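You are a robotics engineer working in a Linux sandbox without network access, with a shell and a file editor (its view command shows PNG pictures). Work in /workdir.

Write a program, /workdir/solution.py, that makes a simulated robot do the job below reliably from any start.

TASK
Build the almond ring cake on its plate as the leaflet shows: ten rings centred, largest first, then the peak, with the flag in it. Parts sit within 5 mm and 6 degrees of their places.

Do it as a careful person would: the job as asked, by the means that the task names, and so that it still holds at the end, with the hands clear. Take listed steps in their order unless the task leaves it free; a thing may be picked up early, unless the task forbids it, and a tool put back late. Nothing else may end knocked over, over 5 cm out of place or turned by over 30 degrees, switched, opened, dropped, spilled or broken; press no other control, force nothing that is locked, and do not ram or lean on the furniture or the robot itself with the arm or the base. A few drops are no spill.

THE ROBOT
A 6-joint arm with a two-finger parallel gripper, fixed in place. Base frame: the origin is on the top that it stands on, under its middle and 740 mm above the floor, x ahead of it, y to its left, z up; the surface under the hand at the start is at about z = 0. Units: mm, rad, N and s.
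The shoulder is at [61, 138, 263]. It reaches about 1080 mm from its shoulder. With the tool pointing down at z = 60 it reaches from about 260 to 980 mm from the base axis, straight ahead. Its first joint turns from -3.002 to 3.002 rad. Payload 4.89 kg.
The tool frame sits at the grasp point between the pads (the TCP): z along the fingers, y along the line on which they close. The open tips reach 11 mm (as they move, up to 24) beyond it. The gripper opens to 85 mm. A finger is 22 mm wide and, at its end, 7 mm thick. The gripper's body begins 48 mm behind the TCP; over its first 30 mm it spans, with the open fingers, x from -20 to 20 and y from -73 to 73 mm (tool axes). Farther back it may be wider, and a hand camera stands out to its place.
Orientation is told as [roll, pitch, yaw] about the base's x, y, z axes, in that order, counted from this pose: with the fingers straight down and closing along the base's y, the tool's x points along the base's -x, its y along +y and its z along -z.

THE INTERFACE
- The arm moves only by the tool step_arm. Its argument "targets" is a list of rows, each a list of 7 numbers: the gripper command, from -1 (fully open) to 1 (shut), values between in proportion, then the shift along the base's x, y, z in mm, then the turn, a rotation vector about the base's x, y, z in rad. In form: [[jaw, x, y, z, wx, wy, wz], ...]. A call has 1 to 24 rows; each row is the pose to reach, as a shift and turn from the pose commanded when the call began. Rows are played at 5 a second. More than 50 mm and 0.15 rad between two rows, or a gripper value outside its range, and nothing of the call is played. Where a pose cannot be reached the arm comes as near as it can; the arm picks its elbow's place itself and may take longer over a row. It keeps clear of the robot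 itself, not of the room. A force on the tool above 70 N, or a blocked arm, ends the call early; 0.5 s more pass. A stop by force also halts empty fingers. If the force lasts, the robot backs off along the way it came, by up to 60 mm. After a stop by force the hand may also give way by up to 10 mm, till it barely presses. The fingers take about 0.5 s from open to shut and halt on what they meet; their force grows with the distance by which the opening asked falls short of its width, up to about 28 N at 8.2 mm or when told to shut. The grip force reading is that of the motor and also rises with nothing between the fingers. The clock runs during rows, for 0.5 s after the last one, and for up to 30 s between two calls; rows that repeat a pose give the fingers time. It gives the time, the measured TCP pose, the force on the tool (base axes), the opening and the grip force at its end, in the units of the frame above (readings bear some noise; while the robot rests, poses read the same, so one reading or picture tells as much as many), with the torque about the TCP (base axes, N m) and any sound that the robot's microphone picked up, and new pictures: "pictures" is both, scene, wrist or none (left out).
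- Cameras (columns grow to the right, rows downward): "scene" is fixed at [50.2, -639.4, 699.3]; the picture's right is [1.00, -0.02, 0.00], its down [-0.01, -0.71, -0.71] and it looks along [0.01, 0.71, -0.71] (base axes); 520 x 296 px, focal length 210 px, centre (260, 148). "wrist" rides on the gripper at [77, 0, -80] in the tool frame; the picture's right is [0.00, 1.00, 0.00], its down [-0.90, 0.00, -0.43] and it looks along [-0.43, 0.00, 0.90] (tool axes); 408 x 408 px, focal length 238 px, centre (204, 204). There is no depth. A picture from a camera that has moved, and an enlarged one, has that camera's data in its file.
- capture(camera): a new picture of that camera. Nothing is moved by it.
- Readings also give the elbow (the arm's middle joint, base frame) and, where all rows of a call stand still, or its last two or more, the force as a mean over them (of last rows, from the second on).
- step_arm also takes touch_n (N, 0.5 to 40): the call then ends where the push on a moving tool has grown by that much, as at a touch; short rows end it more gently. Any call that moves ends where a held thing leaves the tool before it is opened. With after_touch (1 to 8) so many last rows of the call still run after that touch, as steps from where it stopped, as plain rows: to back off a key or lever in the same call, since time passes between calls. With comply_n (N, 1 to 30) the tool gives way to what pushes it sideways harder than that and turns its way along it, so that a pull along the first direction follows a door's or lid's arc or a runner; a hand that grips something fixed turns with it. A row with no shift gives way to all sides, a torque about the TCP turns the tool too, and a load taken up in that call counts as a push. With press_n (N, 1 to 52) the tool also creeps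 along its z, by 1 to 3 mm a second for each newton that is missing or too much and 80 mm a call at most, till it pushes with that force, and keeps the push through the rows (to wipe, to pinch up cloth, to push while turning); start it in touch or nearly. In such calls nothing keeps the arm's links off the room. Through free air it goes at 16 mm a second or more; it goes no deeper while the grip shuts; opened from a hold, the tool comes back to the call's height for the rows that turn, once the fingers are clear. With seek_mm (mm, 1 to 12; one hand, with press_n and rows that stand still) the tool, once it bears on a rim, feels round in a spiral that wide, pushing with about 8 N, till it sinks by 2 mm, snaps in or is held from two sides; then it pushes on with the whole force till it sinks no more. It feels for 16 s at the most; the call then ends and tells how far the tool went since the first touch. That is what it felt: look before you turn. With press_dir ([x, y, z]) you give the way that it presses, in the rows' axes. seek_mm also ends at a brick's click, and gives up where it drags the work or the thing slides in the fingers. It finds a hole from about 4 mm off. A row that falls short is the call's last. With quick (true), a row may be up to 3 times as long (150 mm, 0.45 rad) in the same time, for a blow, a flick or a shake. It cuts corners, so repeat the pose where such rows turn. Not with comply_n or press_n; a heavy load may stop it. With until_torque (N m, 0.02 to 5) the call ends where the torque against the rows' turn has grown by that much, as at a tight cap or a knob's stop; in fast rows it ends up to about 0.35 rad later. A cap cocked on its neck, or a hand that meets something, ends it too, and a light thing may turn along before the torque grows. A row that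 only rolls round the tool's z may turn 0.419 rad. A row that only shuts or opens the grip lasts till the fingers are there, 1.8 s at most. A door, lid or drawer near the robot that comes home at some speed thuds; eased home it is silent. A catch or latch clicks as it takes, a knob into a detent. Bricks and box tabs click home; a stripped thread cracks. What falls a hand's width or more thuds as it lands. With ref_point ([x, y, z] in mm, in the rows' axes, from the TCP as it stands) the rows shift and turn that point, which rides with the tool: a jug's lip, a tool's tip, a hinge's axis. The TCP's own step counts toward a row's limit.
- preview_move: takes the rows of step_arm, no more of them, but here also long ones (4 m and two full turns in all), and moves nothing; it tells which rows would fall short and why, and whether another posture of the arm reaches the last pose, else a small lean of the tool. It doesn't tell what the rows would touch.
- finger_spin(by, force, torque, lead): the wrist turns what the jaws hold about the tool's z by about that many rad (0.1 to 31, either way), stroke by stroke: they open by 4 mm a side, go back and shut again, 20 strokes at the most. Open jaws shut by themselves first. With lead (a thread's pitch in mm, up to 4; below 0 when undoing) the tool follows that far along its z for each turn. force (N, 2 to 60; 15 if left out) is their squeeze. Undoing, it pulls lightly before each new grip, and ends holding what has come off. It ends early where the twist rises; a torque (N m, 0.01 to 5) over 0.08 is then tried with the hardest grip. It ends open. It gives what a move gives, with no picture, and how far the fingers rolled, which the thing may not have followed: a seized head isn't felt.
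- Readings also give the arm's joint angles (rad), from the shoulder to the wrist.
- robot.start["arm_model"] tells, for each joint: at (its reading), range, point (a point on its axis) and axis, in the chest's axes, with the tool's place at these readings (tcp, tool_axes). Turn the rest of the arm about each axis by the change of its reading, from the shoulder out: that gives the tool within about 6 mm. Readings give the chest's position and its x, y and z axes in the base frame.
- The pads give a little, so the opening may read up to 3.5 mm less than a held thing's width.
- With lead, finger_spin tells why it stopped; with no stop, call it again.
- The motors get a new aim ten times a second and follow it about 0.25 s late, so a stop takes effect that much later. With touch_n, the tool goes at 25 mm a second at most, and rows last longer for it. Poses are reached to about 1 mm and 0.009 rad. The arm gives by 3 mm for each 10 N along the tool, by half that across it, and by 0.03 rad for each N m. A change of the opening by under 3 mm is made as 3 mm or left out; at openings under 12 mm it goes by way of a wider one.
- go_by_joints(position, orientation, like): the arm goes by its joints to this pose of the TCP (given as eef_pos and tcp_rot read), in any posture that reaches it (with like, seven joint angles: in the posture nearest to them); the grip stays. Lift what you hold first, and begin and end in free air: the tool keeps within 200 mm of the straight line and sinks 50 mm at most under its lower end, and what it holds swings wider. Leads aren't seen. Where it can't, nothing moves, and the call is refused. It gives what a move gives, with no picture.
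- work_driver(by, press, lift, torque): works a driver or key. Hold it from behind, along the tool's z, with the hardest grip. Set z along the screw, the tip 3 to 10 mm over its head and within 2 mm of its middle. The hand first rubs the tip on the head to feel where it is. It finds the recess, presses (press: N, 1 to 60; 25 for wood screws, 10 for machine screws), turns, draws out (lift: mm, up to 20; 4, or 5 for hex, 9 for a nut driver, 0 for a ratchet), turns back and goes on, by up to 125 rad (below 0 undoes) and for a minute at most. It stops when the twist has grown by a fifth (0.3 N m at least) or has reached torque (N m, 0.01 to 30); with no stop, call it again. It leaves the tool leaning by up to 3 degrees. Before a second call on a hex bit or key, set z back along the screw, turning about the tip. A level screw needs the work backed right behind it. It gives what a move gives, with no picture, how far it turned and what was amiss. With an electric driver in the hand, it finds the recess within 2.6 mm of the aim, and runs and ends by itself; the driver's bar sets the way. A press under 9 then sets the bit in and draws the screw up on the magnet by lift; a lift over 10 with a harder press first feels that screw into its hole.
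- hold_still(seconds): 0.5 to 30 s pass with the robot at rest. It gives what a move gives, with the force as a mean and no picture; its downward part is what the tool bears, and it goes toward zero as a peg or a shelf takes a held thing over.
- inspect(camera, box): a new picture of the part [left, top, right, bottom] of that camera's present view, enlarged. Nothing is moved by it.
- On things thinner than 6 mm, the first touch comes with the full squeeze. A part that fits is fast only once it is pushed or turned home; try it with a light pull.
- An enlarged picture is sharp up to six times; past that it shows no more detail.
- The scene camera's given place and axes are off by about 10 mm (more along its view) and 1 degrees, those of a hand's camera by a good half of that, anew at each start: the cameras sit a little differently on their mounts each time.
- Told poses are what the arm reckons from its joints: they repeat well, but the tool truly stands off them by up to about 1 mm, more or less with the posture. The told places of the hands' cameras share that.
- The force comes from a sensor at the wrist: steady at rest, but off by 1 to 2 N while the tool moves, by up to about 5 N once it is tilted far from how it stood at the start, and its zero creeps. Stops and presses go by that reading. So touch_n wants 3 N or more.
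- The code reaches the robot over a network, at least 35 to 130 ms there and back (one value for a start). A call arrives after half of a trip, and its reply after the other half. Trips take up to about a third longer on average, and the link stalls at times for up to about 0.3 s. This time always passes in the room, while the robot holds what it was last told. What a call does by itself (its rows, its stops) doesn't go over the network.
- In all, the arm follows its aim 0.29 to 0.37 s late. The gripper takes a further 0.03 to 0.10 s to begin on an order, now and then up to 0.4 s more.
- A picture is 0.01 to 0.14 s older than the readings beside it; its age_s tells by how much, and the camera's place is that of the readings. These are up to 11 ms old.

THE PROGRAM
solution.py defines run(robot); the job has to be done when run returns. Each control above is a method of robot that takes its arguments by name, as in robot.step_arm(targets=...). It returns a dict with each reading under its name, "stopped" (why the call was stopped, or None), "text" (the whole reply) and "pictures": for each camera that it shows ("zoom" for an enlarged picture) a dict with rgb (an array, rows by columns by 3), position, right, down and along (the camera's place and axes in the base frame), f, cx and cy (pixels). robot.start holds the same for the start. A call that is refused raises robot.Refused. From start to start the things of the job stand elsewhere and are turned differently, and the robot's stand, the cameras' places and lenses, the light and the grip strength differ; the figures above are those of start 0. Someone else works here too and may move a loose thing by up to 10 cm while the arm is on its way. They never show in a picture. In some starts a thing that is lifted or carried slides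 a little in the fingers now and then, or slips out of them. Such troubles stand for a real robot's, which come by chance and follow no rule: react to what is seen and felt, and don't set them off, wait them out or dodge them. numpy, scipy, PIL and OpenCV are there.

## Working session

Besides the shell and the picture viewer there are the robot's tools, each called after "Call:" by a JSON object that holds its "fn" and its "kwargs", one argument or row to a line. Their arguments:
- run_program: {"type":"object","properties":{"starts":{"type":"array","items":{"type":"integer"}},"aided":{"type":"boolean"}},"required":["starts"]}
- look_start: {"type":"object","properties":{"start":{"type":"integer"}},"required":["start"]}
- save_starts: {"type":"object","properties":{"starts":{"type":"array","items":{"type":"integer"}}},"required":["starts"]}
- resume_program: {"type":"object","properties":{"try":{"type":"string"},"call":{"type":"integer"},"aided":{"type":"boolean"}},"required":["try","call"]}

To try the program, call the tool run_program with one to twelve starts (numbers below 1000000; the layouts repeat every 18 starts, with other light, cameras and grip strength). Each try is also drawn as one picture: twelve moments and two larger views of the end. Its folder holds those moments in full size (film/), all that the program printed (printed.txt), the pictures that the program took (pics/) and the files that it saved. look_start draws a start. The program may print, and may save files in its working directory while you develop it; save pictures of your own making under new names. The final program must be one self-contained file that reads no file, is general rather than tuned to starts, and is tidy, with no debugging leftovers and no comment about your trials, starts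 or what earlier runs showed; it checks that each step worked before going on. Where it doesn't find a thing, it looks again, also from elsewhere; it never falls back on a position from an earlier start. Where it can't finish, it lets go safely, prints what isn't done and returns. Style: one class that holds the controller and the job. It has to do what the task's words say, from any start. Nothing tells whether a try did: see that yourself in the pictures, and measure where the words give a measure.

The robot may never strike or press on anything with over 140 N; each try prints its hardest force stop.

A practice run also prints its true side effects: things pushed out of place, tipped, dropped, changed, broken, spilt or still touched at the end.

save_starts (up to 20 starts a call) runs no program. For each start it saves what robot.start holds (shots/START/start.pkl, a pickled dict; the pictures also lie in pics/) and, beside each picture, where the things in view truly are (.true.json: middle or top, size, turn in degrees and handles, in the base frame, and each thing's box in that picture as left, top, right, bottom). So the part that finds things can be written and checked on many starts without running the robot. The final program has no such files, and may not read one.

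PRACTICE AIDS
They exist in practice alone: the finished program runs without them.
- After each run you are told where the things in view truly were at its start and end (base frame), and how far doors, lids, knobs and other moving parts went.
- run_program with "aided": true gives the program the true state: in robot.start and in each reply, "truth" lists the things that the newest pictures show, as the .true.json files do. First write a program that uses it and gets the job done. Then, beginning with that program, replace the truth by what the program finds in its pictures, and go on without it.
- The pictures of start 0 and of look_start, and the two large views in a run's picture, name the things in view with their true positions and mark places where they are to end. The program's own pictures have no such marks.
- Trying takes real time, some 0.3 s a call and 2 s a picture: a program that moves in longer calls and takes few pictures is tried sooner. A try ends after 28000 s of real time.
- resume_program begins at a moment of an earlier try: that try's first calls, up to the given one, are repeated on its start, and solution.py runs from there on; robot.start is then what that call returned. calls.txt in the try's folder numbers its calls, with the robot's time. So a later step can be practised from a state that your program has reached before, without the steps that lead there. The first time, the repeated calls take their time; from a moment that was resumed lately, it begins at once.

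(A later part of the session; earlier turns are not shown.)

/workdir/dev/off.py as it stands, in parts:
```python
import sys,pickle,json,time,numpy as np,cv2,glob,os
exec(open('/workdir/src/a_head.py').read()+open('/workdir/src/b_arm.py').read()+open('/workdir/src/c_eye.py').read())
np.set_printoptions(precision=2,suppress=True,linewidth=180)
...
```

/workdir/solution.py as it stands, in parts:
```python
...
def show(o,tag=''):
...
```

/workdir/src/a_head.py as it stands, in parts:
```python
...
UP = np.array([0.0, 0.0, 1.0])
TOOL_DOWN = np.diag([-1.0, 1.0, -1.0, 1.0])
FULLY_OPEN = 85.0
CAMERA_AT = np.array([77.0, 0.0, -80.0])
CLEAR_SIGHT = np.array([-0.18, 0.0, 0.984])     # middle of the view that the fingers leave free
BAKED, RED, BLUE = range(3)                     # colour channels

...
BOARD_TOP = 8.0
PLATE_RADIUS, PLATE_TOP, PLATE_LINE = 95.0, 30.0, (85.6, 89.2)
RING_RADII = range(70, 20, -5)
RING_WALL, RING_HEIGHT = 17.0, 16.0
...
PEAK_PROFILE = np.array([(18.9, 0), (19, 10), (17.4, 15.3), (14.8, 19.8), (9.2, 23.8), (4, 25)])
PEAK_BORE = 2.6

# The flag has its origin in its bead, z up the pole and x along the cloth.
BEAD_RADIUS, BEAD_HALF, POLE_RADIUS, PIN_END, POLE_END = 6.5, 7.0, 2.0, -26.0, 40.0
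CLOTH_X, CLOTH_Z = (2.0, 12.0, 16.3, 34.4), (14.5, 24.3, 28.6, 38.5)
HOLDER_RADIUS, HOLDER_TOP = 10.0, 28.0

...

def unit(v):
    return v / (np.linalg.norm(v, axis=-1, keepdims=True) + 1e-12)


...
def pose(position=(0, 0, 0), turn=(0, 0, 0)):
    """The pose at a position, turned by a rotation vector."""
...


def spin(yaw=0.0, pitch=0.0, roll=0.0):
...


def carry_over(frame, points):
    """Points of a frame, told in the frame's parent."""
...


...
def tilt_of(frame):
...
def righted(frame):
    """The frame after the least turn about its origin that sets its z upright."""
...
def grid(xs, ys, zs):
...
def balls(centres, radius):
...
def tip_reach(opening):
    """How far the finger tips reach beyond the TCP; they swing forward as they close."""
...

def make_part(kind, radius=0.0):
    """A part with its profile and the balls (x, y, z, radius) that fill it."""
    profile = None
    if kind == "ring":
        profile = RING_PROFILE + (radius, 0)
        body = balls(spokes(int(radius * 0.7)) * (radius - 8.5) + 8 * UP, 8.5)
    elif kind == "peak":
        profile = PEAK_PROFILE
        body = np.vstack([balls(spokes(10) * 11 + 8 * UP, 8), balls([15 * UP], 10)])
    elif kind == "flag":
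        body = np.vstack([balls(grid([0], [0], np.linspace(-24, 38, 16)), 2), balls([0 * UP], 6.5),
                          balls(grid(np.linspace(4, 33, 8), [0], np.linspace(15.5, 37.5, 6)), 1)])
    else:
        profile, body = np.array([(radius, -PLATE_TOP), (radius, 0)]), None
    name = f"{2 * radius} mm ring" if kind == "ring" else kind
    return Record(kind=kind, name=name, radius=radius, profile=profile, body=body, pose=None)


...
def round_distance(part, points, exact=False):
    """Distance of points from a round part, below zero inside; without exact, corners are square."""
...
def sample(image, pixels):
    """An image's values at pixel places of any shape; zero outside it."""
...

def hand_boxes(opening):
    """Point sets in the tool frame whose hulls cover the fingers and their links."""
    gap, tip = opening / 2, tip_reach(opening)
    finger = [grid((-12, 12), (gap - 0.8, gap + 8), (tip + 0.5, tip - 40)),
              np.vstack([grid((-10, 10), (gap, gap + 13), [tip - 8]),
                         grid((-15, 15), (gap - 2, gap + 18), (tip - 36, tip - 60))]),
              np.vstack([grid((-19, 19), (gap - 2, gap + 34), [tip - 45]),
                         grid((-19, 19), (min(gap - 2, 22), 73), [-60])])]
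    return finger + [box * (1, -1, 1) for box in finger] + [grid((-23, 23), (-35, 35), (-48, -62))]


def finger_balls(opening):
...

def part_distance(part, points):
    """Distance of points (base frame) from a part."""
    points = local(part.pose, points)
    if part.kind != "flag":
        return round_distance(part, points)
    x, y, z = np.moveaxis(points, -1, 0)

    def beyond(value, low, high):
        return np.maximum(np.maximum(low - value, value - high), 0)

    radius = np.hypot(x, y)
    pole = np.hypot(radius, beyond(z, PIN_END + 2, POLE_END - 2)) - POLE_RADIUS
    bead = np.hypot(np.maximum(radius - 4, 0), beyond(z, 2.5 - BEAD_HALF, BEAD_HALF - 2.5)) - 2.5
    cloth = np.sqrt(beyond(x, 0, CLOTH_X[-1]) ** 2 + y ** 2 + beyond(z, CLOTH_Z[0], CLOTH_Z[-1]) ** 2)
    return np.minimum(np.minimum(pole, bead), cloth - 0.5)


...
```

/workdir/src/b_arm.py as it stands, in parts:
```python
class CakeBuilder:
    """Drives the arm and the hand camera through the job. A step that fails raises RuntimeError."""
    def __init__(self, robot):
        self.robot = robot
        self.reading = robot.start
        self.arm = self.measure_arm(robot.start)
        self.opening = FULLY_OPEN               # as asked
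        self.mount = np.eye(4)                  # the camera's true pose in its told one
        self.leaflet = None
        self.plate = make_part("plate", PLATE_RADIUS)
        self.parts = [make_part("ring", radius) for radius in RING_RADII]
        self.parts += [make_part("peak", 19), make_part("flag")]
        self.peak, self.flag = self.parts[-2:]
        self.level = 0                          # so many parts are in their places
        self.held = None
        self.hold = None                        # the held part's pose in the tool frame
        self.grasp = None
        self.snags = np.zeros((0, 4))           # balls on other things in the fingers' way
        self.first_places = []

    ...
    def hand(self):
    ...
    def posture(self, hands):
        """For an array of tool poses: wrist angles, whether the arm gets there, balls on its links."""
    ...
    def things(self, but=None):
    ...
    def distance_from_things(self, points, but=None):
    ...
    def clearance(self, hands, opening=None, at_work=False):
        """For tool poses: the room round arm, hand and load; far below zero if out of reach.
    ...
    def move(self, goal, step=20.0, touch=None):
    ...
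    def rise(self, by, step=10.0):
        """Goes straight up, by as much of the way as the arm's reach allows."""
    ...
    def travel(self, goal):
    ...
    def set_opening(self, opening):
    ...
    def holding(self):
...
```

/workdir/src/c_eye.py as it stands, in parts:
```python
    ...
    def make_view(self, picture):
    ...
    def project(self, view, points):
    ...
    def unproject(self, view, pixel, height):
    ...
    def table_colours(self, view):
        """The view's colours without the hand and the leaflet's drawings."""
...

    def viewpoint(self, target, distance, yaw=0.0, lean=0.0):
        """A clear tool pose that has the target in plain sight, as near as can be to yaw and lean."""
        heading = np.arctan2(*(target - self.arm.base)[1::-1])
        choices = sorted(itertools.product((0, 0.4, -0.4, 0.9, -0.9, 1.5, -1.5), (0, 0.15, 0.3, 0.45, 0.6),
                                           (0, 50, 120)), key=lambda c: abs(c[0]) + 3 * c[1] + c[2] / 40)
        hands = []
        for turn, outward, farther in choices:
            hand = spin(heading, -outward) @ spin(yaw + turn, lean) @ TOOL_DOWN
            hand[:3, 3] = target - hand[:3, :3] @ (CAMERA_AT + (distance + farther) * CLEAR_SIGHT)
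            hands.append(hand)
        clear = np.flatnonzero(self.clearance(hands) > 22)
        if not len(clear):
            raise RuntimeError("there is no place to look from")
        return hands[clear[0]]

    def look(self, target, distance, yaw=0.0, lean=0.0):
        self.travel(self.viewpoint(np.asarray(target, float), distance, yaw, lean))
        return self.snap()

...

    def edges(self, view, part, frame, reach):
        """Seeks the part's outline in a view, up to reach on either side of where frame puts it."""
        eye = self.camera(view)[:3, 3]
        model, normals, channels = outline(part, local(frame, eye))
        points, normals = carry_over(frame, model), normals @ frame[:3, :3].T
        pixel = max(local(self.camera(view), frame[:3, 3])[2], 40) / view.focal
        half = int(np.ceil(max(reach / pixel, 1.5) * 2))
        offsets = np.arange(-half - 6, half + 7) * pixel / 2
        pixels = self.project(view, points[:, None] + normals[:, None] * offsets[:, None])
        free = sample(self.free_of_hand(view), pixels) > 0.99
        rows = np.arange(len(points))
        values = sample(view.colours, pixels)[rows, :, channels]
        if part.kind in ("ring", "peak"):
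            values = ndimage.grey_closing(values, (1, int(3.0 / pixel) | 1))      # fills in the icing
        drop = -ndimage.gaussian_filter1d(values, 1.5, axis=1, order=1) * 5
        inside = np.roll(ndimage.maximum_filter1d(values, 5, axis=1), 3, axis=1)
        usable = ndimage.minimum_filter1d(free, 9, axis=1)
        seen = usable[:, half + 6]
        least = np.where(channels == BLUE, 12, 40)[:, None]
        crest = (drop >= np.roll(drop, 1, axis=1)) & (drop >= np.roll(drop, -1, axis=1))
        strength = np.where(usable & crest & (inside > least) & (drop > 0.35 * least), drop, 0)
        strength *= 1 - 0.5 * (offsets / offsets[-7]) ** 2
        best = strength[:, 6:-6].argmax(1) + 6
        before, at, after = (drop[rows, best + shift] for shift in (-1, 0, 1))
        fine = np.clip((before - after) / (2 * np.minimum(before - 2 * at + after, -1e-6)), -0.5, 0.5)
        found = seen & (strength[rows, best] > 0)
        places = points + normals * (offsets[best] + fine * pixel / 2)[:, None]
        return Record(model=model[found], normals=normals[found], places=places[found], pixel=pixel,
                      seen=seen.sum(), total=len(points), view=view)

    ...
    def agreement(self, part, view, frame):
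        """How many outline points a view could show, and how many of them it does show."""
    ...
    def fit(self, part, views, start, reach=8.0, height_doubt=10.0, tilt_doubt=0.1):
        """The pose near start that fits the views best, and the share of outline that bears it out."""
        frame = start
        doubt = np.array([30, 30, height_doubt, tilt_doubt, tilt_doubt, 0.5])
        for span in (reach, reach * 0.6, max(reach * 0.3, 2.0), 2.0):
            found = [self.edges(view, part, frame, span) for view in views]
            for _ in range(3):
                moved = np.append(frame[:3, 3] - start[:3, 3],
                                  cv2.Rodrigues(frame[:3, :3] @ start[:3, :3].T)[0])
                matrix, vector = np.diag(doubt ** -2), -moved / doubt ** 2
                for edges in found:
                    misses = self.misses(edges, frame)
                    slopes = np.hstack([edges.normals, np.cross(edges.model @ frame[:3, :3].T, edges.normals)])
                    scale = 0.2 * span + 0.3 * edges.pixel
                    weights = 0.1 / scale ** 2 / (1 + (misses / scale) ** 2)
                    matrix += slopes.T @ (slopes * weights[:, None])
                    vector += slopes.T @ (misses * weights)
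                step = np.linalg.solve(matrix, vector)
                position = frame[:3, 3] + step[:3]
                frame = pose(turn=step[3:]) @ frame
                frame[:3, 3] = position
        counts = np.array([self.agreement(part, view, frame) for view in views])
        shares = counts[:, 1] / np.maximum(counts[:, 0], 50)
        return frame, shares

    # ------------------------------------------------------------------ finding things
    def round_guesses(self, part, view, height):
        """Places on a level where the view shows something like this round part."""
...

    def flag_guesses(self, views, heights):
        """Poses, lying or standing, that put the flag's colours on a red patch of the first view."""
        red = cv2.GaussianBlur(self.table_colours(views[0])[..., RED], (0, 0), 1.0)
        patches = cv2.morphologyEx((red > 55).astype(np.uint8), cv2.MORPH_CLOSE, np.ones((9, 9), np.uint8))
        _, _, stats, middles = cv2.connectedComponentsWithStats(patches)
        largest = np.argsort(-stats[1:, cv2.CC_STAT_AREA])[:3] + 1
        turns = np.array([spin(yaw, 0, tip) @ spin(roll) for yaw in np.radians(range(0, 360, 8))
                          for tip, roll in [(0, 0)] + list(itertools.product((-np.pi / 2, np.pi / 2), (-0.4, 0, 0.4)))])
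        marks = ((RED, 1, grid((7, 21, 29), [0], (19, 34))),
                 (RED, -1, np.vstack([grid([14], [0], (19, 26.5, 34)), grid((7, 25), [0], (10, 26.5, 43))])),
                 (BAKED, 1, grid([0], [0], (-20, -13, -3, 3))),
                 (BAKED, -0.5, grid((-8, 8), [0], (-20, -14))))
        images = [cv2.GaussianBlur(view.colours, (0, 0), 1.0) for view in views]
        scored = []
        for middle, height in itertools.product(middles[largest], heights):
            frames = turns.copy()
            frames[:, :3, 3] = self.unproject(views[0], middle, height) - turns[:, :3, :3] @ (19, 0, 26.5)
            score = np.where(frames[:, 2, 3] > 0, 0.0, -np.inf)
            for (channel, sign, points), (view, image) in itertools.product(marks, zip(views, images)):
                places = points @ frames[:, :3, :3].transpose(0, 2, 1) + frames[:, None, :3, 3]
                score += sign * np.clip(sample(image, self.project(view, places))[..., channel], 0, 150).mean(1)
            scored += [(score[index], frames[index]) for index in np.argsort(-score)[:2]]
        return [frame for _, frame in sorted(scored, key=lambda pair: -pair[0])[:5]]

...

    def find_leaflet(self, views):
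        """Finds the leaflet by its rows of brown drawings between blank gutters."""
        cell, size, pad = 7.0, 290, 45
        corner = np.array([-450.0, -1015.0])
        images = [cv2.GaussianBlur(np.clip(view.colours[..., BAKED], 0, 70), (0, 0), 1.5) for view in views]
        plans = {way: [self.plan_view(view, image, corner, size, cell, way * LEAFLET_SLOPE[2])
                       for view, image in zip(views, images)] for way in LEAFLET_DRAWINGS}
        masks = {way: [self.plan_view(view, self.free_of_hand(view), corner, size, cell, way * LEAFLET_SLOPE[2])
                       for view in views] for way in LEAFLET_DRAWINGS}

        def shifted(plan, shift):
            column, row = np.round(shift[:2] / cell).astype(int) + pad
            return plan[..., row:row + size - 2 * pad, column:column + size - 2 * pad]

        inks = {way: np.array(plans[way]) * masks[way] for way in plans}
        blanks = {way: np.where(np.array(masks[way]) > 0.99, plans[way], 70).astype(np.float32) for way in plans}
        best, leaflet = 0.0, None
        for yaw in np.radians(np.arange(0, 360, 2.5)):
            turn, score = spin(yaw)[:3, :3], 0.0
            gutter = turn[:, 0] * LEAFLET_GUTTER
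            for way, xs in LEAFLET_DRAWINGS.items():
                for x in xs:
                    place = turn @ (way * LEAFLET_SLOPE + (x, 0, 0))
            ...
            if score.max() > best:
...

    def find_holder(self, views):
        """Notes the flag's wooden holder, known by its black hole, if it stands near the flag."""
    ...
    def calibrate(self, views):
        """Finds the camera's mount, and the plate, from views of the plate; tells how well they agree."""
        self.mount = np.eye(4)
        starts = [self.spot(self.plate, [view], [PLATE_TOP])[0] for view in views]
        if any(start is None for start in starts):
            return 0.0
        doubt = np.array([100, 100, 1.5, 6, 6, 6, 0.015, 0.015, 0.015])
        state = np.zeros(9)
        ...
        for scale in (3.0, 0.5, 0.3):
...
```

```bash
cd /workdir && cp -r src src_v0 && python - <<'E'
import re
def sub(path, old, new, count=1):
    s=open(path).read()
    assert old in s, (path, old)
    open(path,'w').write(s.replace(old,new,count))
A,B,C='src/a_head.py','src/b_arm.py','src/c_eye.py'
sub(A,'(85.6, 89.2)','(85.8, 89.0)')
sub(A,'2.0, -26.0, 40.0','2.0, -26.5, 40.0')
sub(A,'16.3, 34.4)','16.3, 35.2)')
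sub(A,'PEAK_BORE = 2.6','PEAK_RADIUS, PEAK_HEIGHT, PEAK_BORE = 19, 25.0, 2.6')
sub(A,'''def make_part(kind, radius=0.0):
    """A part with its profile and the balls (x, y, z, radius) that fill it."""''','''def make_part(kind, radius, seat=0.0):
    """A part with its height over the plate, its profile and the balls (x, y, z, radius) in it."""''')
sub(A,'radius=radius, profile=profile, body=body, pose=None)','radius=radius, seat=seat, profile=profile, body=body,\n                  pose=None)')
sub(A,'''def part_distance(part, points):''','''def part_distance(part, points, exact=False):''')
sub(A,'''        return round_distance(part, points)
    x, y''','''        return round_distance(part, points, exact)
    x, y''')
sub(A,'''def hand_boxes(opening):''','''def pinch(frame, tilt, width, depth):
    """The tool pose that closes along the frame's y on its origin, the tips depth below that.

    The tool leans by tilt about the closing line; the origin stays well within the pads.
    """
    side, slope = (1 if tilt >= 0 else -1), np.tan(abs(tilt)) + 1e-9
    down, inward = np.array([-np.sin(tilt), 0, np.cos(tilt)]), side * np.array([np.cos(tilt), 0, np.sin(tilt)])
    corner = np.array([-side * FINGER_WIDTH / 2, 0, tip_reach(width)])
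    span = (-depth * slope, min(depth / slope, FINGER_WIDTH / np.cos(tilt) - depth * slope))
    return frame @ spin(0, tilt) @ TOOL_DOWN @ pose(depth * down - corner - np.mean(span) * inward)


def hand_boxes(opening):''')
sub(A,'FULLY_OPEN = 85.0','FULLY_OPEN, FINGER_WIDTH = 85.0, 22.0')
sub(B,'''        self.parts = [make_part("ring", radius) for radius in RING_RADII]
        self.parts += [make_part("peak", 19), make_part("flag")]
        self.peak, self.flag = self.parts[-2:]
''','''        rings = [make_part("ring", radius, level * RING_HEIGHT) for level, radius in enumerate(RING_RADII)]
        self.peak = make_part("peak", PEAK_RADIUS, len(rings) * RING_HEIGHT)
        self.flag = make_part("flag", 45, self.peak.seat + PEAK_HEIGHT + BEAD_HALF)
        self.parts = rings + [self.peak, self.flag]
''')
sub(B,'''        self.grasp = None
''','')
sub(C,'''    def viewpoint(self, target, distance, yaw=0.0, lean=0.0):
        """A clear tool pose that has the target in plain sight, as near as can be to yaw and lean."""''','''    def viewpoint(self, target, distance, yaw, lean, side):
        """A clear tool pose that has the target in plain sight, turned as nearly as can be as asked."""''')
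sub(C,'spin(yaw + turn, lean) @ TOOL_DOWN','spin(yaw + turn, lean + SIGHT_UPRIGHT, side) @ TOOL_DOWN')
sub(C,'''    def look(self, target, distance, yaw=0.0, lean=0.0):
        self.travel(self.viewpoint(np.asarray(target, float), distance, yaw, lean))''','''    def look(self, target, distance, yaw=0.0, lean=0.0, side=0.0):
        self.travel(self.viewpoint(np.asarray(target, float), distance, yaw, lean, side))''')
sub(A,'BAKED, RED, BLUE','SIGHT_UPRIGHT = 0.18                            # the pitch at which that view goes straight down\nBAKED, RED, BLUE')
sub(C,'''        seen = usable[:, half + 6]
''','''        seen = usable[:, half + 6].copy()
        seen[seen] = self.stands_out(part, eye, (points + 2.5 * pixel * normals)[seen], channels[seen])
''')
sub(C,'''    def edges(self, view, part, frame, reach):''','''    def stands_out(self, part, eye, points, channels):
        """Which lines of sight pass by the other baked parts, against which no outline would show."""
        free = np.ones(len(points), bool)
        sight = unit(points - eye)
        for other in self.things(but=part):
            middle = other.pose[:3, 3] + RING_HEIGHT / 2 * UP - eye
            depths = sight @ middle
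            near = free & (channels != RED) & (middle @ middle - depths ** 2 < (other.radius + 8) ** 2)
            if other.kind in ("ring", "peak") and near.any():
                depths = depths[near, None] + np.arange(-other.radius - 8, other.radius + 8, 3.0)
                probes = eye + sight[near, None] * depths[..., None]
                free[near] = (part_distance(other, probes, exact=True) > 0).all(1)
        return free

    def edges(self, view, part, frame, reach):''')
sub(C,'''        """The pose near start that fits the views best, and the share of outline that bears it out."""''','''        """The pose near start that fits the views best, and how much of its outline they bear out."""''')
sub(C,'''        counts = np.array([self.agreement(part, view, frame) for view in views])
        shares = counts[:, 1] / np.maximum(counts[:, 0], 50)
        return frame, shares
''','''        seen, met = np.sum([self.agreement(part, view, frame) for view in views], axis=0)
        return Record(pose=frame, seen=seen, share=met / max(seen, 40))
''')
s=open(C).read()
i=s.index('    def flag_guesses'); j=s.index('    def find_leaflet')
s=s[:i]+'''    def flag_guesses(self, view, views, heights):
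        """Poses, lying or standing, that put the flag's cloth on a red patch of one of the views."""
        red = cv2.GaussianBlur(self.table_colours(view)[..., RED], (0, 0), 1.0)
        patches = cv2.morphologyEx((red > 55).astype(np.uint8), cv2.MORPH_CLOSE, np.ones((9, 9), np.uint8))
        _, _, stats, middles = cv2.connectedComponentsWithStats(patches)
        largest = np.argsort(-stats[1:, cv2.CC_STAT_AREA])[:3] + 1
        attitudes = [(0, 0)] + list(itertools.product((-np.pi / 2, np.pi / 2), (-0.4, 0, 0.4)))
        turns = np.array([spin(yaw, 0, tip) @ spin(roll)
                          for yaw in np.radians(range(0, 360, 8)) for tip, roll in attitudes])
        marks = ((RED, 1, grid((7, 21, 29), [0], (19, 34))),
                 (RED, -1, np.vstack([grid([14], [0], (19, 26.5, 34)), grid((7, 25), [0], (10, 26.5, 43))])),
                 (BAKED, 1, grid([0], [0], (-20, -13, -3, 3))),
                 (BAKED, -0.5, grid((-8, 8), [0], (-20, -14))))
        images = [cv2.GaussianBlur(each.colours, (0, 0), 1.0) for each in views]
        scored = []
        for middle, height in itertools.product(middles[largest], heights):
            frames = turns.copy()
            frames[:, :3, 3] = self.unproject(view, middle, height) - turns[:, :3, :3] @ CLOTH_MIDDLE
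            score = np.where(frames[:, 2, 3] > 0, 0.0, -np.inf)
            for (channel, sign, points), (each, image) in itertools.product(marks, zip(views, images)):
                places = points @ frames[:, :3, :3].transpose(0, 2, 1) + frames[:, None, :3, 3]
                score += sign * np.clip(sample(image, self.project(each, places))[..., channel], 0, 150).mean(1)
            scored += [(score[index], frames[index]) for index in np.argsort(-score)[:2]]
        return [frame for _, frame in sorted(scored, key=lambda pair: -pair[0])[:3]]

    def showing(self, views, frame):
        """Those of the views whose picture takes in a place."""
        return [view for view in views
                if (abs(self.project(view, frame[:3, 3]) - view.centre) < view.centre).all()]

    def spot(self, part, views, levels=(BOARD_TOP,)):
        """Fits for a part that lies on one of the levels or near its last place, the best first."""
        guesses = [] if part.pose is None else [part.pose]
        for view in views:
            if part.kind == "flag":
                heights = [level + up for level in levels for up in (-4, 4, 14)]
                heights.append(HOLDER_TOP + BEAD_HALF + CLOTH_MIDDLE[2])
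                heights += [carry_over(frame, CLOTH_MIDDLE)[2] for frame in guesses[:1]]
                guesses += self.flag_guesses(view, views, heights)
                continue
            for guess in (guess for level in levels for guess in self.round_guesses(part, view, level)):
                if all(np.linalg.norm(guess[:3, 3] - other[:3, 3]) > 5 for other in guesses):
                    guesses.append(guess)
        fits = []
        for guess in guesses:
            showing = self.showing(views, guess)
            doubts = (10.0, 0.3) if len(showing) > 1 else (3.0, 0.03)
            if showing:
                fits.append(self.fit(part, showing, guess, 4.0 if part.kind == "flag" else 8.0, *doubts))
        return sorted((fit for fit in fits if fit.pose[2, 3] > -5), key=lambda fit: -fit.share)

'''+s[j:]
s=s.replace('''        starts = [self.spot(self.plate, [view], [PLATE_TOP])[0] for view in views]
        if any(start is None for start in starts):
            return 0.0
''','''        starts = [self.spot(self.plate, [view], [PLATE_TOP]) for view in views]
        if not all(starts):
            return 0.0
        starts = [fits[0].pose for fits in starts]
''')
open(C,'w').write(s)
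sub(A,'HOLDER_RADIUS, HOLDER_TOP','CLOTH_MIDDLE = np.array([19.0, 0.0, 26.5])\nHOLDER_RADIUS, HOLDER_TOP')
E
cat > src/d_job.py <<'E'

    # ------------------------------------------------------------------ keeping track of things

    def seat(self, part):
        """The point where a part belongs."""
        if part is self.flag:
            return carry_over(self.peak.pose, (PEAK_HEIGHT + BEAD_HALF) * UP)
        return self.plate.pose[:3, 3] + part.seat * UP

    def seated(self, part, slack=1.0):
        off = part.pose[:3, 3] - self.seat(part)
        return (np.hypot(off[0], off[1]) < 2.5 * slack and abs(off[2]) < 2.5 * slack
                and tilt_of(part.pose) < 0.06 * slack)

    def on_plate(self, part):
        return np.linalg.norm((part.pose - self.plate.pose)[:2, 3]) < PLATE_RADIUS

    def loose(self):
        return [part for part in self.parts[self.level:] if part is not self.held]

    def overview(self, swing):
        """Pictures of the whole work top, from high up."""
        return [self.look(self.arm.base * (1, 1, 0) + spin(heading + swing)[:3, 0] * distance, 560, yaw)
                for heading, distance, yaw in OVERVIEW]

    def take_stock(self, views, parts):
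        """Notes where the views show the parts; each place goes to the part that fits it best."""
        finds = [(fit, part) for part in parts for fit in self.spot(part, views) if fit.share > LIKELY]
        taken = []
        for fit, part in sorted(finds, key=lambda find: -find[0].share):
            rivals = [other for other in taken if other is part or self.flag not in (part, other)
                      and np.linalg.norm((other.pose - fit.pose)[:3, 3]) < 12]
            if not rivals:
                part.pose = fit.pose
                taken.append(part)

    def survey(self):
        """Finds leaflet, plate and parts, and calibrates the camera on the plate."""
        self.rise(max(SAFE_HEIGHT - self.hand[2, 3], 1), 40)
        views = []
        for swing in (0.0, 0.35, -0.35):
            views += self.overview(swing)
            leaflet, score = self.find_leaflet(views)
            self.leaflet = leaflet if score > 15 else None
            plates = self.spot(self.plate, views, [PLATE_TOP])
            if plates and plates[0].share > 0.2 and self.leaflet is not None:
                break
        if not plates:
            raise RuntimeError("the plate is not to be seen")
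        self.plate.pose = pose((*plates[0].pose[:2, 3], PLATE_TOP))
        self.take_stock(views, self.parts)
        for turn in (0.0, 0.3, -0.3):
            if self.calibrate([self.look(self.plate.pose[:3, 3], distance, yaw + turn, lean, side)
                               for distance, yaw, lean, side in CALIBRATION]) > SURE:
                break
        else:
            raise RuntimeError("the pictures of the plate do not agree")
        self.take_stock(views, self.parts)
        self.first_places = [part.pose[:3, 3].copy() for part in self.things()
                             if part.kind == "ring" and tilt_of(part.pose) < 0.1]

    def levels(self, part):
        """The heights on which a part may lie."""
        return sorted({BOARD_TOP, PLATE_TOP, max(round(part.pose[2, 3]), 0)})

    def close_look(self, part, yaw):
        """Measures a part near its last known place; tells whether it is there."""
        target = carry_over(part.pose, 10 * UP)
        sides = (0.6, 0.0, -0.6) if self.on_plate(part) else (0.5, 0.0)
        views = [self.look(target, 150 + 1.5 * min(part.radius, 70), yaw, 0.0, side) for side in sides]
        found = self.fit(part, views, part.pose, 5.0, 10.0, 0.3)
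        if found.share < CERTAIN:
            found = max([found] + self.spot(part, views, self.levels(part)), key=lambda fit: fit.share)
        if found.share < SURE:
            return False
        moved = np.linalg.norm((found.pose - part.pose)[:3, 3]) > 25
        part.pose = found.pose
        if moved:
            return self.close_look(part, yaw)
        if not self.seated_or_none(part):
            self.check_neighbours(part, views)
        return True

    def seated_or_none(self, part):
        return self.seated(part)

    def check_neighbours(self, part, views):
        """Brings up to date the places of the loose parts round a part."""
        missing = []
        for other in self.loose():
            showing = [] if other is part or other.pose is None else self.showing(views, other.pose)
            if showing:
                doubts = (10.0, 0.3) if len(showing) > 1 else (1.0, 0.02)
                found = self.fit(other, showing, other.pose, 6.0, *doubts)
                if found.share > SURE:
                    other.pose = found.pose
                elif found.seen > 60:
                    missing.append(other)
        self.take_stock(views, missing)
        if part is self.flag:
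            self.find_holder(views)

    def locate(self, part):
        """Finds a part: where it was, else round that place, else anywhere on the work top."""
        for attempt, yaw in enumerate((0.0, 1.2, -1.2, 0.0, 0.6)):
            if attempt == 1 and part.pose is not None:
                views = [self.look(part.pose[:3, 3], 400, yaw, 0.0, side) for side in (0.4, -0.4)]
                fits = self.spot(part, views, self.levels(part))
                if fits and fits[0].share > LIKELY:
                    part.pose = fits[0].pose
            elif attempt > 1 or part.pose is None:
                self.take_stock(self.overview(0.3 * yaw), self.loose())
            if part.pose is not None and self.close_look(part, yaw):
                return
        raise LookupError(f"the {part.name} is not to be found")

    def lying_on(self, part):
        """Loose parts that rest on this one."""
        body = carry_over(part.pose, part.body[:, :3])
        above = []
        for other in self.loose():
            if other is not part and other.pose is not None:
                touching = part_distance(other, body) < part.body[:, 3] + 3
                if touching.any() and part_distance(other, body + 10 * UP).min() < part.body[:, 3].max() - 5:
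                    above.append(other)
        return above

    # ------------------------------------------------------------------ taking a part

    def round_grips(self, part):
        """Large rings are taken by the wall, small ones and the peak across."""
        if part.radius >= 40:
            hole = np.sqrt((part.radius - RING_WALL) ** 2 - (FINGER_WIDTH / 2) ** 2)
            width, play = part.radius - hole, 14
            offsets = (part.radius - width / 2, width / 2 - part.radius)
        else:
            width, play, offsets = 2 * part.radius, 18, (0,)
        for yaw, offset, tilt in itertools.product(np.radians(range(0, 360, 15)), offsets, TILTS):
            frame = part.pose @ spin(yaw) @ pose((0, offset, 8))
            for depth in (5.5, 3.0):
                yield Record(hand=pinch(frame, tilt, width, depth), width=width,
                             opening=min(width + play, FULLY_OPEN), cost=3 * abs(tilt) + 5.5 - depth)

    def flag_grips(self, flag):
        """The flag is taken by its bead: across the pole if it lies, beside the cloth if it stands."""
        lying = tilt_of(flag.pose) > 0.7
        along = flag.pose[:3, 2 if lying else 0]
        width = 2 * BEAD_RADIUS
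        for turn, skew, tilt, play in itertools.product((0, np.pi), (0, 0.15, -0.15), TILTS, (14, 8)):
            frame = pose(flag.pose[:3, 3]) @ spin(np.arctan2(along[1], along[0]) + turn + skew)
            yield Record(hand=pinch(frame, tilt, width, 4.8), width=width, opening=width + play,
                         cost=3 * abs(tilt) + 6 * abs(skew) + 0.1 * (14 - play))

    def choose_grip(self, part):
        """The grip with the most room for fingers and arm, and from which the part can be seated."""
        grips = list(self.flag_grips(part) if part is self.flag else self.round_grips(part))
        hands = np.array([grip.hand for grip in grips])
        wide = max(grip.opening for grip in grips)
        arm_room = np.minimum(self.clearance(hands, wide, at_work=True),
                              self.clearance(pose(HOVER * UP) @ hands, wide, at_work=True))
        twists = self.posture(hands).angles[:, 3]
        floor = min((carry_over(part.pose, part.body[:, :3])[:, 2] - part.body[:, 3]).min(), BOARD_TOP)
        choices = []
        for grip, room, twist in zip(grips, arm_room, twists):
            if room < 4:
                continue
            fingers = finger_balls(grip.opening)
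            centres = carry_over(grip.hand, fingers[:, :3])
            way = centres + np.array([0, 8, 16, 26])[:, None, None] * UP
            gap = (self.distance_from_things(way, but=part) - fingers[:, 3]).min()
            if gap > -1 and (centres[:, 2] - fingers[:, 3]).min() > floor:
                choices.append((grip.cost + 0.15 * abs(twist) + 3 * max(1 - gap / 10, 0) ** 2
                                + 2 * max(1 - room / 45, 0) ** 2, grip))
        choices = [grip for _, grip in sorted(choices, key=lambda choice: choice[0])]
        if not choices:
            raise RuntimeError(f"there is no room to grip the {part.name}")
        if part is self.flag and self.level == len(self.parts) - 1:
            for grip in choices[:12]:
                if self.setting(pose(self.seat(part)), np.linalg.inv(grip.hand) @ part.pose) is not None:
                    return grip
        return choices[0]

    def pick(self, part):
        grip = self.choose_grip(part)
        self.opening = grip.opening
        self.travel(pose(HOVER * UP) @ grip.hand)
        found = self.fit(part, [self.snap()], part.pose, 6.0, 0.5, 0.01)
        if found.seen > 40 and (found.share < LIKELY or np.linalg.norm((found.pose - part.pose)[:3, 3]) > 3):
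            raise RuntimeError(f"the {part.name} has moved")
        if self.lower(grip.hand, 4.0, 6.0) > 2.0:
            tips = carry_over(self.hand, grid([0], (-1, 1), [0]) * (self.opening / 2 + 3.5)
                              + tip_reach(self.opening) * UP)
            self.snags = np.vstack([self.snags, balls(tips, 2.0)])
            raise RuntimeError(f"something is in the way of the fingers at the {part.name}")
        self.set_opening(grip.width - SQUEEZE)
        if not self.holding() or self.reading["opening"] > grip.width + 4:
            self.set_opening(grip.opening)
            raise RuntimeError(f"the fingers missed the {part.name}")
        self.held, self.hold = part, np.linalg.inv(self.hand) @ part.pose
        self.rise(LIFT)

    def lower(self, goal, step, touch):
        """Goes down to a pose by feel; tells how far above it the tool has stopped."""
        for _ in range(3):
            before = self.hand[2, 3]
            if not self.move(goal, step, touch) or before - self.hand[2, 3] < 1.5:
                break
            if self.hand[2, 3] - goal[2, 3] < 3:
                break
        return self.hand[2, 3] - goal[2, 3]

    # ------------------------------------------------------------------ setting a part down

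    def measure_hold(self):
        """Looks how the part sits in the fingers; tells how far it has slid."""
        view = self.snap()
        start = view.hand @ self.hold
        found = self.fit(self.held, [view], start, 3.0, 3.0, 0.05)
        if found.share < CERTAIN:
            starts = [view.hand @ pose((x, 0, z)) @ spin(0, turn) @ self.hold
                      for x, z, turn in itertools.product((-5, 0, 5), (0, 5), (-0.15, 0, 0.15))]
            found = max([found] + [self.fit(self.held, [view], each, 5.0, 5.0, 0.15) for each in starts],
                        key=lambda fit: fit.share)
        if found.share < SURE:
            return 0.0
        self.hold = np.linalg.inv(view.hand) @ found.pose
        return np.linalg.norm(carry_over(found.pose, self.held.body[:, :3])
                              - carry_over(start, self.held.body[:, :3]), axis=1).max()

    def setting(self, target, hold):
        """The best tool pose that sets a part, held so, on target, turned anyhow about the upright."""
        hands = np.array([pose(target[:3, 3]) @ spin(yaw) @ pose(-target[:3, 3]) @ target @ np.linalg.inv(hold)
                          for yaw in np.radians(range(0, 360, 10))])
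        back = hands @ pose((0, 0, -HOVER))
        room = np.min([self.clearance(each, at_work=True) for each in (hands, back, pose(HOVER * UP) @ hands)], 0)
        angles = self.posture(hands).angles
        cost = (0.15 * abs(angles - self.posture(self.hand[None]).angles).sum(1) + 0.15 * abs(angles[:, 3])
                + abs(angles[:, 2]) + 4 * np.maximum(1 - room / 70, 0) ** 2)
        return hands[np.where(room > 8, cost, np.inf).argmin()] if room.max() > 8 else None

    def bring(self, target, height):
        """Carries the held part to height over a target; gives the tool pose that sets it there."""
        for _ in range(4):
            goal = self.setting(target, self.hold)
            if goal is None:
                raise RuntimeError(f"the {self.held.name} cannot be set down as it is held")
            self.travel(pose(height * UP) @ goal)
            target = goal @ self.hold
            if self.measure_hold() < 2.0:
                break
        return target @ np.linalg.inv(self.hold)

    def release(self):
        part = self.held
        part.pose, self.held = self.hand @ self.hold, None
        self.set_opening(self.reading["opening"] + 12)
        if part is self.flag:
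            self.move(self.hand @ pose((0, 0, -HOVER)), 8.0)
        else:
            self.rise(HOVER)

    def put_on_cake(self):
        part = self.held
        seat = self.seat(part)
        here = (self.hand @ self.hold)[:3, 3]
        away = (here - seat) * (1, 1, 0)
        beside = PLATE_RADIUS + part.radius + 12
        if np.linalg.norm(away) > beside + 30:
            self.travel(pose(unit(away) * beside - away) @ self.hand)
        self.measure_hold()
        pin = -PIN_END - BEAD_HALF if part is self.flag else 0.0
        goal = self.bring(pose(seat), pin + 14)
        self.lower(pose(-2 * UP) @ goal, 1.5, 3.0)
        if part is self.flag and self.hand[2, 3] - goal[2, 3] > pin - 8:
            self.rise(12)
            raise RuntimeError("the flag's pin missed the hole")
        self.release()

    def free_place(self, part):
        """A spot on the work top with room for a part; by choice one where a ring has lain."""
        places = np.array([(a + b) / 2 for a, b in itertools.combinations_with_replacement(self.first_places, 2)])
        between = np.array([a is not b for a, b in itertools.combinations_with_replacement(self.first_places, 2)])
        room = self.distance_from_things(places + 8 * UP) - part.radius
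        for other in self.things():
            room = np.minimum(room, np.linalg.norm((places - other.pose[:3, 3])[:, :2], axis=1)
                              - other.radius - part.radius)
        reach = np.linalg.norm((places - self.arm.base)[:, :2], axis=1)
        way = np.linalg.norm(places - self.hand[:3, 3], axis=1)
        return places[np.argmax(np.minimum(room, 40) - 20 * between - way / 30 - abs(reach - 600) / 15)]

    def put_aside(self):
        part = self.held
        place, attitude = self.free_place(part), np.eye(4)
        if part is self.flag:
            self.measure_hold()
            now = self.hand @ self.hold
            attitude = righted(now @ spin(0, 0, -np.pi / 2 * np.sign(now[2, 1] or 1))) @ spin(
                0, 0, np.pi / 2 * np.sign(now[2, 1] or 1))
            attitude[:3, 3] = BEAD_RADIUS * UP
        goal = self.bring(pose(place) @ attitude, 20)
        self.lower(pose(-10 * UP) @ goal, 1.5, 3.0)
        self.release()

    # ------------------------------------------------------------------ the job

    def advance(self):
        """Looks at the next part, and counts it if it is in its place, else takes it there."""
        part = self.parts[self.level]
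        if self.held is None:
            self.opening = FULLY_OPEN
            self.locate(part)
            if self.seated(part):
                self.level += 1
                return
            self.pick(next(iter(self.lying_on(part)), part))
        if self.held is part and self.setting(pose(self.seat(part)), self.hold) is not None:
            self.put_on_cake()
        else:
            self.put_aside()

    def build(self):
        self.survey()
        for _ in range(70):
            if self.level == len(self.parts):
                break
            try:
                self.advance()
            except RuntimeError as trouble:
                print(f"Trying again: {trouble}.")
                self.rise(LIFT)
        self.rise(100)


def run(robot):
    CakeBuilder(robot).build()
E
python - <<'E'
s=open('/workdir/src/a_head.py').read()
s=s.replace('''

def unit(v):''','''
# Viewpoints: (heading, distance from the arm, yaw) over the work top; (distance, yaw, lean, side).
OVERVIEW = ((-1.1, 430, 0.0), (-0.55, 620, 0.0), (0.0, 800, 0.0), (0.45, 800, 0.0), (0.5, 480, 1.4),
            (0.2, 450, 2.5), (-0.4, 450, 1.4))
CALIBRATION = ((230, 2.2, 0.0, 0.0), (200, 1.1, -0.45, 0.0), (380, 0.3, 0.0, 0.0), (200, 0.0, 0.3, 0.45),
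               (200, -0.8, -0.3, -0.3), (230, -1.9, 0.0, 0.0))
LIKELY, SURE, CERTAIN = 0.4, 0.6, 0.8           # shares of an outline that the pictures bear out
SAFE_HEIGHT, HOVER, LIFT, SQUEEZE = 460.0, 40.0, 32.0, 5.5
TILTS = (0.0, 0.2, -0.2, 0.4, -0.4, 0.55, -0.55, 0.7, -0.7)


def unit(v):''',1)
open('/workdir/src/a_head.py','w').write(s)
E
cat > dev/log.py <<'E'


# ---------------------------------------------------------------- development logging
import pickle, time, traceback
np.set_printoptions(precision=1, suppress=True, linewidth=200)


class Logged(CakeBuilder):
    count = 0
    truth = None

    def say(self, *a):
        print(f"[{self.reading['clock']:.0f}s p{self.count} c{self.robot.calls}]", *a)

    def snap(self):
        o = self.robot.capture(camera="wrist")
        self.truth = o.get("truth")
        pic = o["pictures"]["wrist"]
        self.count += 1
        state = dict(pic=pic, reading={k: v for k, v in self.reading.items() if k not in ("pictures",)}, truth=self.truth,
                     mount=self.mount, leaflet=self.leaflet, level=self.level, hold=self.hold, opening=self.opening,
                     held=None if self.held is None else self.held.name, snags=self.snags,
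                     poses=[p.pose for p in [self.plate] + self.parts])
        pickle.dump(state, open(f"v{self.count:03d}.pkl", "wb"))
        return self.make_view(pic)

    def true_of(self, part):
        for t in self.truth or []:
            if "size" not in t:
                continue
            if (part.kind == "ring" and t["name"] == "almond ring" and abs(t["size"][0] + 1 - 2 * part.radius) < 3
                    or part.kind != "ring" and t["name"].endswith(part.kind)):
                return t

    def vs(self, part, frame):
        if frame is None:
            return "none"
        mid = {"ring": (0, 0, 8), "peak": (0, 0, 12.5), "flag": (14.35, 0, 6.75), "plate": (0, 0, -15)}[part.kind]
        c = carry_over(frame, mid)
        t = self.true_of(part)
        s = f"{c} t{np.degrees(tilt_of(frame)):.1f}"
        if t:
            s += f" err{c - t['centre']} T{t['tilt']}"
        return s

    def fit(self, part, views, *a):
        self.last_fit = super().fit(part, views, *a)
        self.fits.append(self.last_fit)
        return self.last_fit

    fits = []

    def best(self, part):
        f = max(self.fits, key=lambda f: f.share)
        return f"n{len(self.fits)} share {f.share:.2f}/{f.seen} {self.vs(part, f.pose)}"

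    def survey(self):
        t = time.process_time()
        super().survey()
        self.say("survey", f"{time.process_time() - t:.0f}s", "mount", self.mount[:3, 3], cv2.Rodrigues(self.mount[:3, :3])[0].ravel() * 1000,
                 "plate", self.vs(self.plate, self.plate.pose), "leaflet", None if self.leaflet is None else carry_over(self.leaflet, [0, 100, 0]),
                 "missing", [p.name for p in self.parts if p.pose is None])

    def close_look(self, part, yaw):
        self.fits = []
        self.noted = False
        ok = super().close_look(part, yaw)
        if not self.noted:
            self.note(part)
        if not ok:
            self.say("  close look FAILED", part.name)
        return ok

    def note(self, part):
        self.noted = True
        self.say("look", part.name, self.best(part), "seat-off", part.pose[:3, 3] - self.seat(part) if self.on_plate(part) else "")

    def check_neighbours(self, part, views):
        self.note(part)
        super().check_neighbours(part, views)

    def choose_grip(self, part):
        g = super().choose_grip(part)
        self.say("  grip", part.name, f"cost {g.cost:.1f}", "angles", self.posture(g.hand[None]).angles[0] * 57.3, f"room {self.clearance([g.hand], g.opening, True)[0]:.0f}")
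        return g

    def measure_hold(self):
        self.fits = []
        r = super().measure_hold()
        self.say("  hold", f"slid {r:.1f}", self.best(self.held), "open", self.reading["opening"])
        return r

    def lower(self, goal, step, touch):
        r = super().lower(goal, step, touch)
        self.say("  lower", f"left {r:.1f}", "F", self.reading["contact_force"], (self.reading["stopped"] or "")[:40])
        return r

    def lose(self):
        self.say("  LOST", self.held.name, self.reading["eef_pos"], self.reading["stopped"], self.reading.get("sound"), self.reading["opening"])
        super().lose()


class Counting:
    def __init__(self, robot):
        self._r, self.calls = robot, 0

    def __getattr__(self, name):
        value = getattr(self._r, name)
        if name in ("step_arm", "capture", "inspect", "hold_still", "go_by_joints", "preview_move"):
            def call(**kw):
                self.calls += 1
                return value(**kw)
            return call
        return value


def run(robot):
    b = Logged(Counting(robot))
    try:
        b.build()
    except Exception:
        traceback.print_exc(file=__import__("sys").stdout)
    b.say("END level", b.level, f"cpu {time.process_time():.0f}")
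E
cat > dev/mk.sh <<'E'
#!/bin/bash
cd /workdir
cat src/a_head.py > solution.py; printf '\n\n' >> solution.py; cat src/b_arm.py >> solution.py; printf '\n' >> solution.py; cat src/c_eye.py src/d_job.py >> solution.py
[ "$1" = final ] || cat dev/log.py >> solution.py
python -c "import ast;ast.parse(open('solution.py').read())"
E
chmod +x dev/mk.sh; dev/mk.sh; tail -c 200 src/a_head.py | cat -A | tail -3; wc solution.py
```

```text
    return np.hypot(np.where(inside, 0, nearest), np.maximum(abs(points[..., 0]) - LEAFLET_HALF, 0))$
$
$
 1256  7544 64131 solution.py
```

Call:
{"fn": "run_program", "kwargs": {
  "starts": [0],
  "aided": true
}}

```text
start 0: the program ran to its end; ended at 2166 s after 1235 calls; force stops 0; side effects: none; picture: runs/007_start0/film.png
truly, at the start (base frame, mm): footed cake plate middle [650.0, -73.0, 15.0], turned 145.0 degrees; almond ring middle [408.0, -377.0, 16.0], turned -41.0 degrees; almond ring middle [942.0, 152.0, 16.0], turned 44.0 degrees; almond ring middle [240.0, -252.0, 16.0], turned 47.0 degrees; almond ring middle [555.0, -284.0, 16.0], turned -117.0 degrees; almond ring middle [822.0, 17.0, 16.0], turned 44.0 degrees; almond ring middle [811.0, 315.0, 16.0], turned 44.0 degrees; almond ring middle [774.0, 172.0, 16.0], turned 44.0 degrees; almond ring middle [398.0, -192.0, 16.0], turned -77.0 degrees; almond ring middle [329.0, -86.0, 16.0], turned -51.0 degrees; almond ring middle [725.0, 81.0, 16.0], turned 44.0 degrees; almond peak middle [841.0, 221.0, 21.0], turned -151.0 degrees; cake flag middle [677.0, 128.0, 12.0], turned -127.0 degrees; ring cake leaflet middle [414.0, 235.0, 133.0], turned 37.0 degrees; right cooling board middle [816.0, 164.0, 14.0], turned 44.0 degrees
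truly, at the end (base frame, mm): footed cake plate middle [650.0, -73.0, 15.0], turned 145.0 degrees; almond ring middle [649.0, -72.0, 38.0], turned -27.0 degrees; almond ring middle [649.0, -73.0, 54.0], turned -17.0 degrees; almond ring middle [649.0, -72.0, 70.0], turned 111.0 degrees; almond ring middle [648.0, -73.0, 86.0], turned -91.0 degrees; almond ring middle [647.0, -72.0, 102.0], turned 22.0 degrees; almond ring middle [644.0, -73.0, 118.0], turned 48.0 degrees; almond ring middle [649.0, -68.0, 134.0], turned -66.0 degrees; almond ring middle [398.0, -192.0, 16.0], turned -77.0 degrees; almond ring middle [329.0, -86.0, 16.0], turned -51.0 degrees; almond ring middle [725.0, 81.0, 16.0], turned 44.0 degrees; almond peak middle [841.0, 221.0, 21.0], turned -151.0 degrees; cake flag middle [677.0, 128.0, 12.0], turned -127.0 degrees; left cooling board middle [414.0, -237.0, 4.0], turned 45.0 degrees; ring cake leaflet middle [418.0, 236.0, 133.0], turned 37.0 degrees; right cooling board middle [816.0, 164.0, 14.0], turned 44.0 degrees
8.2 -77.2 160.8] t2.7 err[ 3.2 -5.2 -5.2] T0 open 19.3
[2054s p430 c1170]   hold slid 5.4 n19 share 0.68/29 [647.3 -70.5 148.4] t6.9 err[ 1.3 -3.5 -4.6] T3 open 19.3
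[2057s p431 c1172]   hold slid 1.8 n19 share 0.80/33 [649.5 -73.2 147.3] t1.6 err[ 2.5 -1.2 -5.7] T6 open 19.3
[2060s p431 c1173]   lower left -0.3 F [-0.4, -0.2, 0.7] 
[2074s p434 c1181] look 80 mm ring n1 share 0.92/180 [645.7 -71.6 134.7] t0.4 err[-0.3  0.4  0.7] T0 seat-off [-3.4  1.3  0.8]
[2074s p434 c1181]   grip 80 mm ring cost 0.0 angles [-18.1   0.3   0.3  43.7] room 48
[2082s p435 c1184]   lower left 0.5 F [0.0, 0.4, 1.2] 
[2085s p436 c1187]   hold slid 6.7 n19 share 0.78/33 [648.7 -70.6 161.7] t3.3 err[ 2.7  0.4 -4.3] T0 open 18.7
[2087s p437 c1189]   hold slid 2.8 n19 share 0.75/31 [647.5 -73.4 147.5] t4.5 err[ 1.5 -0.4 -4.5] T3 open 18.7
[2089s p438 c1191]   hold slid 0.5 n19 share 0.78/32 [648.8 -73.4 148. ] t0.8 err[ 1.8 -0.4 -5. ] T6 open 18.7
[2093s p438 c1192]   lower left 1.2 F [-0.2, 0.0, 0.6] stopped in row 12: the force on the tool
[2106s p441 c1200] look 80 mm ring n1 share 0.90/183 [646.6 -72.1 135.3] t0.7 err[-0.4 -0.1  1.3] T0 seat-off [-2.5  0.8  1.3]
[2106s p441 c1200]   grip 80 mm ring cost 0.0 angles [-23.1   0.7  -0.2  -0. ] room 48
[2114s p442 c1203]   lower left -0.5 F [-0.2, 0.3, 1.3] 
[2116s p443 c1206]   hold slid 9.0 n19 share 0.75/37 [650.7 -73.  161.9] t4.1 err[ 3.7 -1.  -4.1] T0 open 19.3
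[2119s p444 c1208]   hold slid 5.0 n19 share 0.62/27 [646.9 -72.4 147.9] t6.6 err[ 1.9 -0.4 -4.1] T4 open 19.3
[2121s p445 c1210]   hold slid 2.0 n19 share 0.80/33 [649.8 -73.2 147.2] t1.6 err[ 2.8 -0.2 -4.8] T6 open 19.3
[2124s p445 c1211]   lower left 0.2 F [0.1, 0.0, 1.0] 
[2138s p448 c1219] look 80 mm ring n1 share 0.91/187 [645.3 -72.6 134.9] t0.4 err[-0.7  0.4  0.9] T0 seat-off [-3.7  0.4  0.9]
[2138s p448 c1219]   grip 80 mm ring cost 0.0 angles [-23.2   0.2   0.4 -18.8] room 48
[2145s p449 c1222]   lower left 0.2 F [-0.5, 0.1, 1.5] 
[2148s p450 c1225]   hold slid 9.7 n19 share 0.79/42 [649.7 -75.7 161.6] t5.3 err[ 4.7 -3.7 -4.4] T0 open 19.3
[2151s p451 c1227]   hold slid 4.8 n19 share 0.60/31 [650.3 -73.7 147.9] t5.4 err[ 4.3 -6.7 -4.1] T5 open 19.3
[2153s p452 c1229]   hold slid 5.9 n19 share 0.68/28 [647.6 -71.7 147. ] t8.5 err[ 3.6 -4.7 -4. ] T11 open 19.3
[2156s p453 c1231]   hold slid 0.0 n19 share 0.57/24 [648.7 -72.9 148. ] t0.3 err[-0.3 -5.9 -5. ] T5 open 19.3
[2160s p453 c1232]   lower left 0.8 F [0.1, 0.7, 1.7] 
[2166s p453 c1235] END level 6 cpu 92
```

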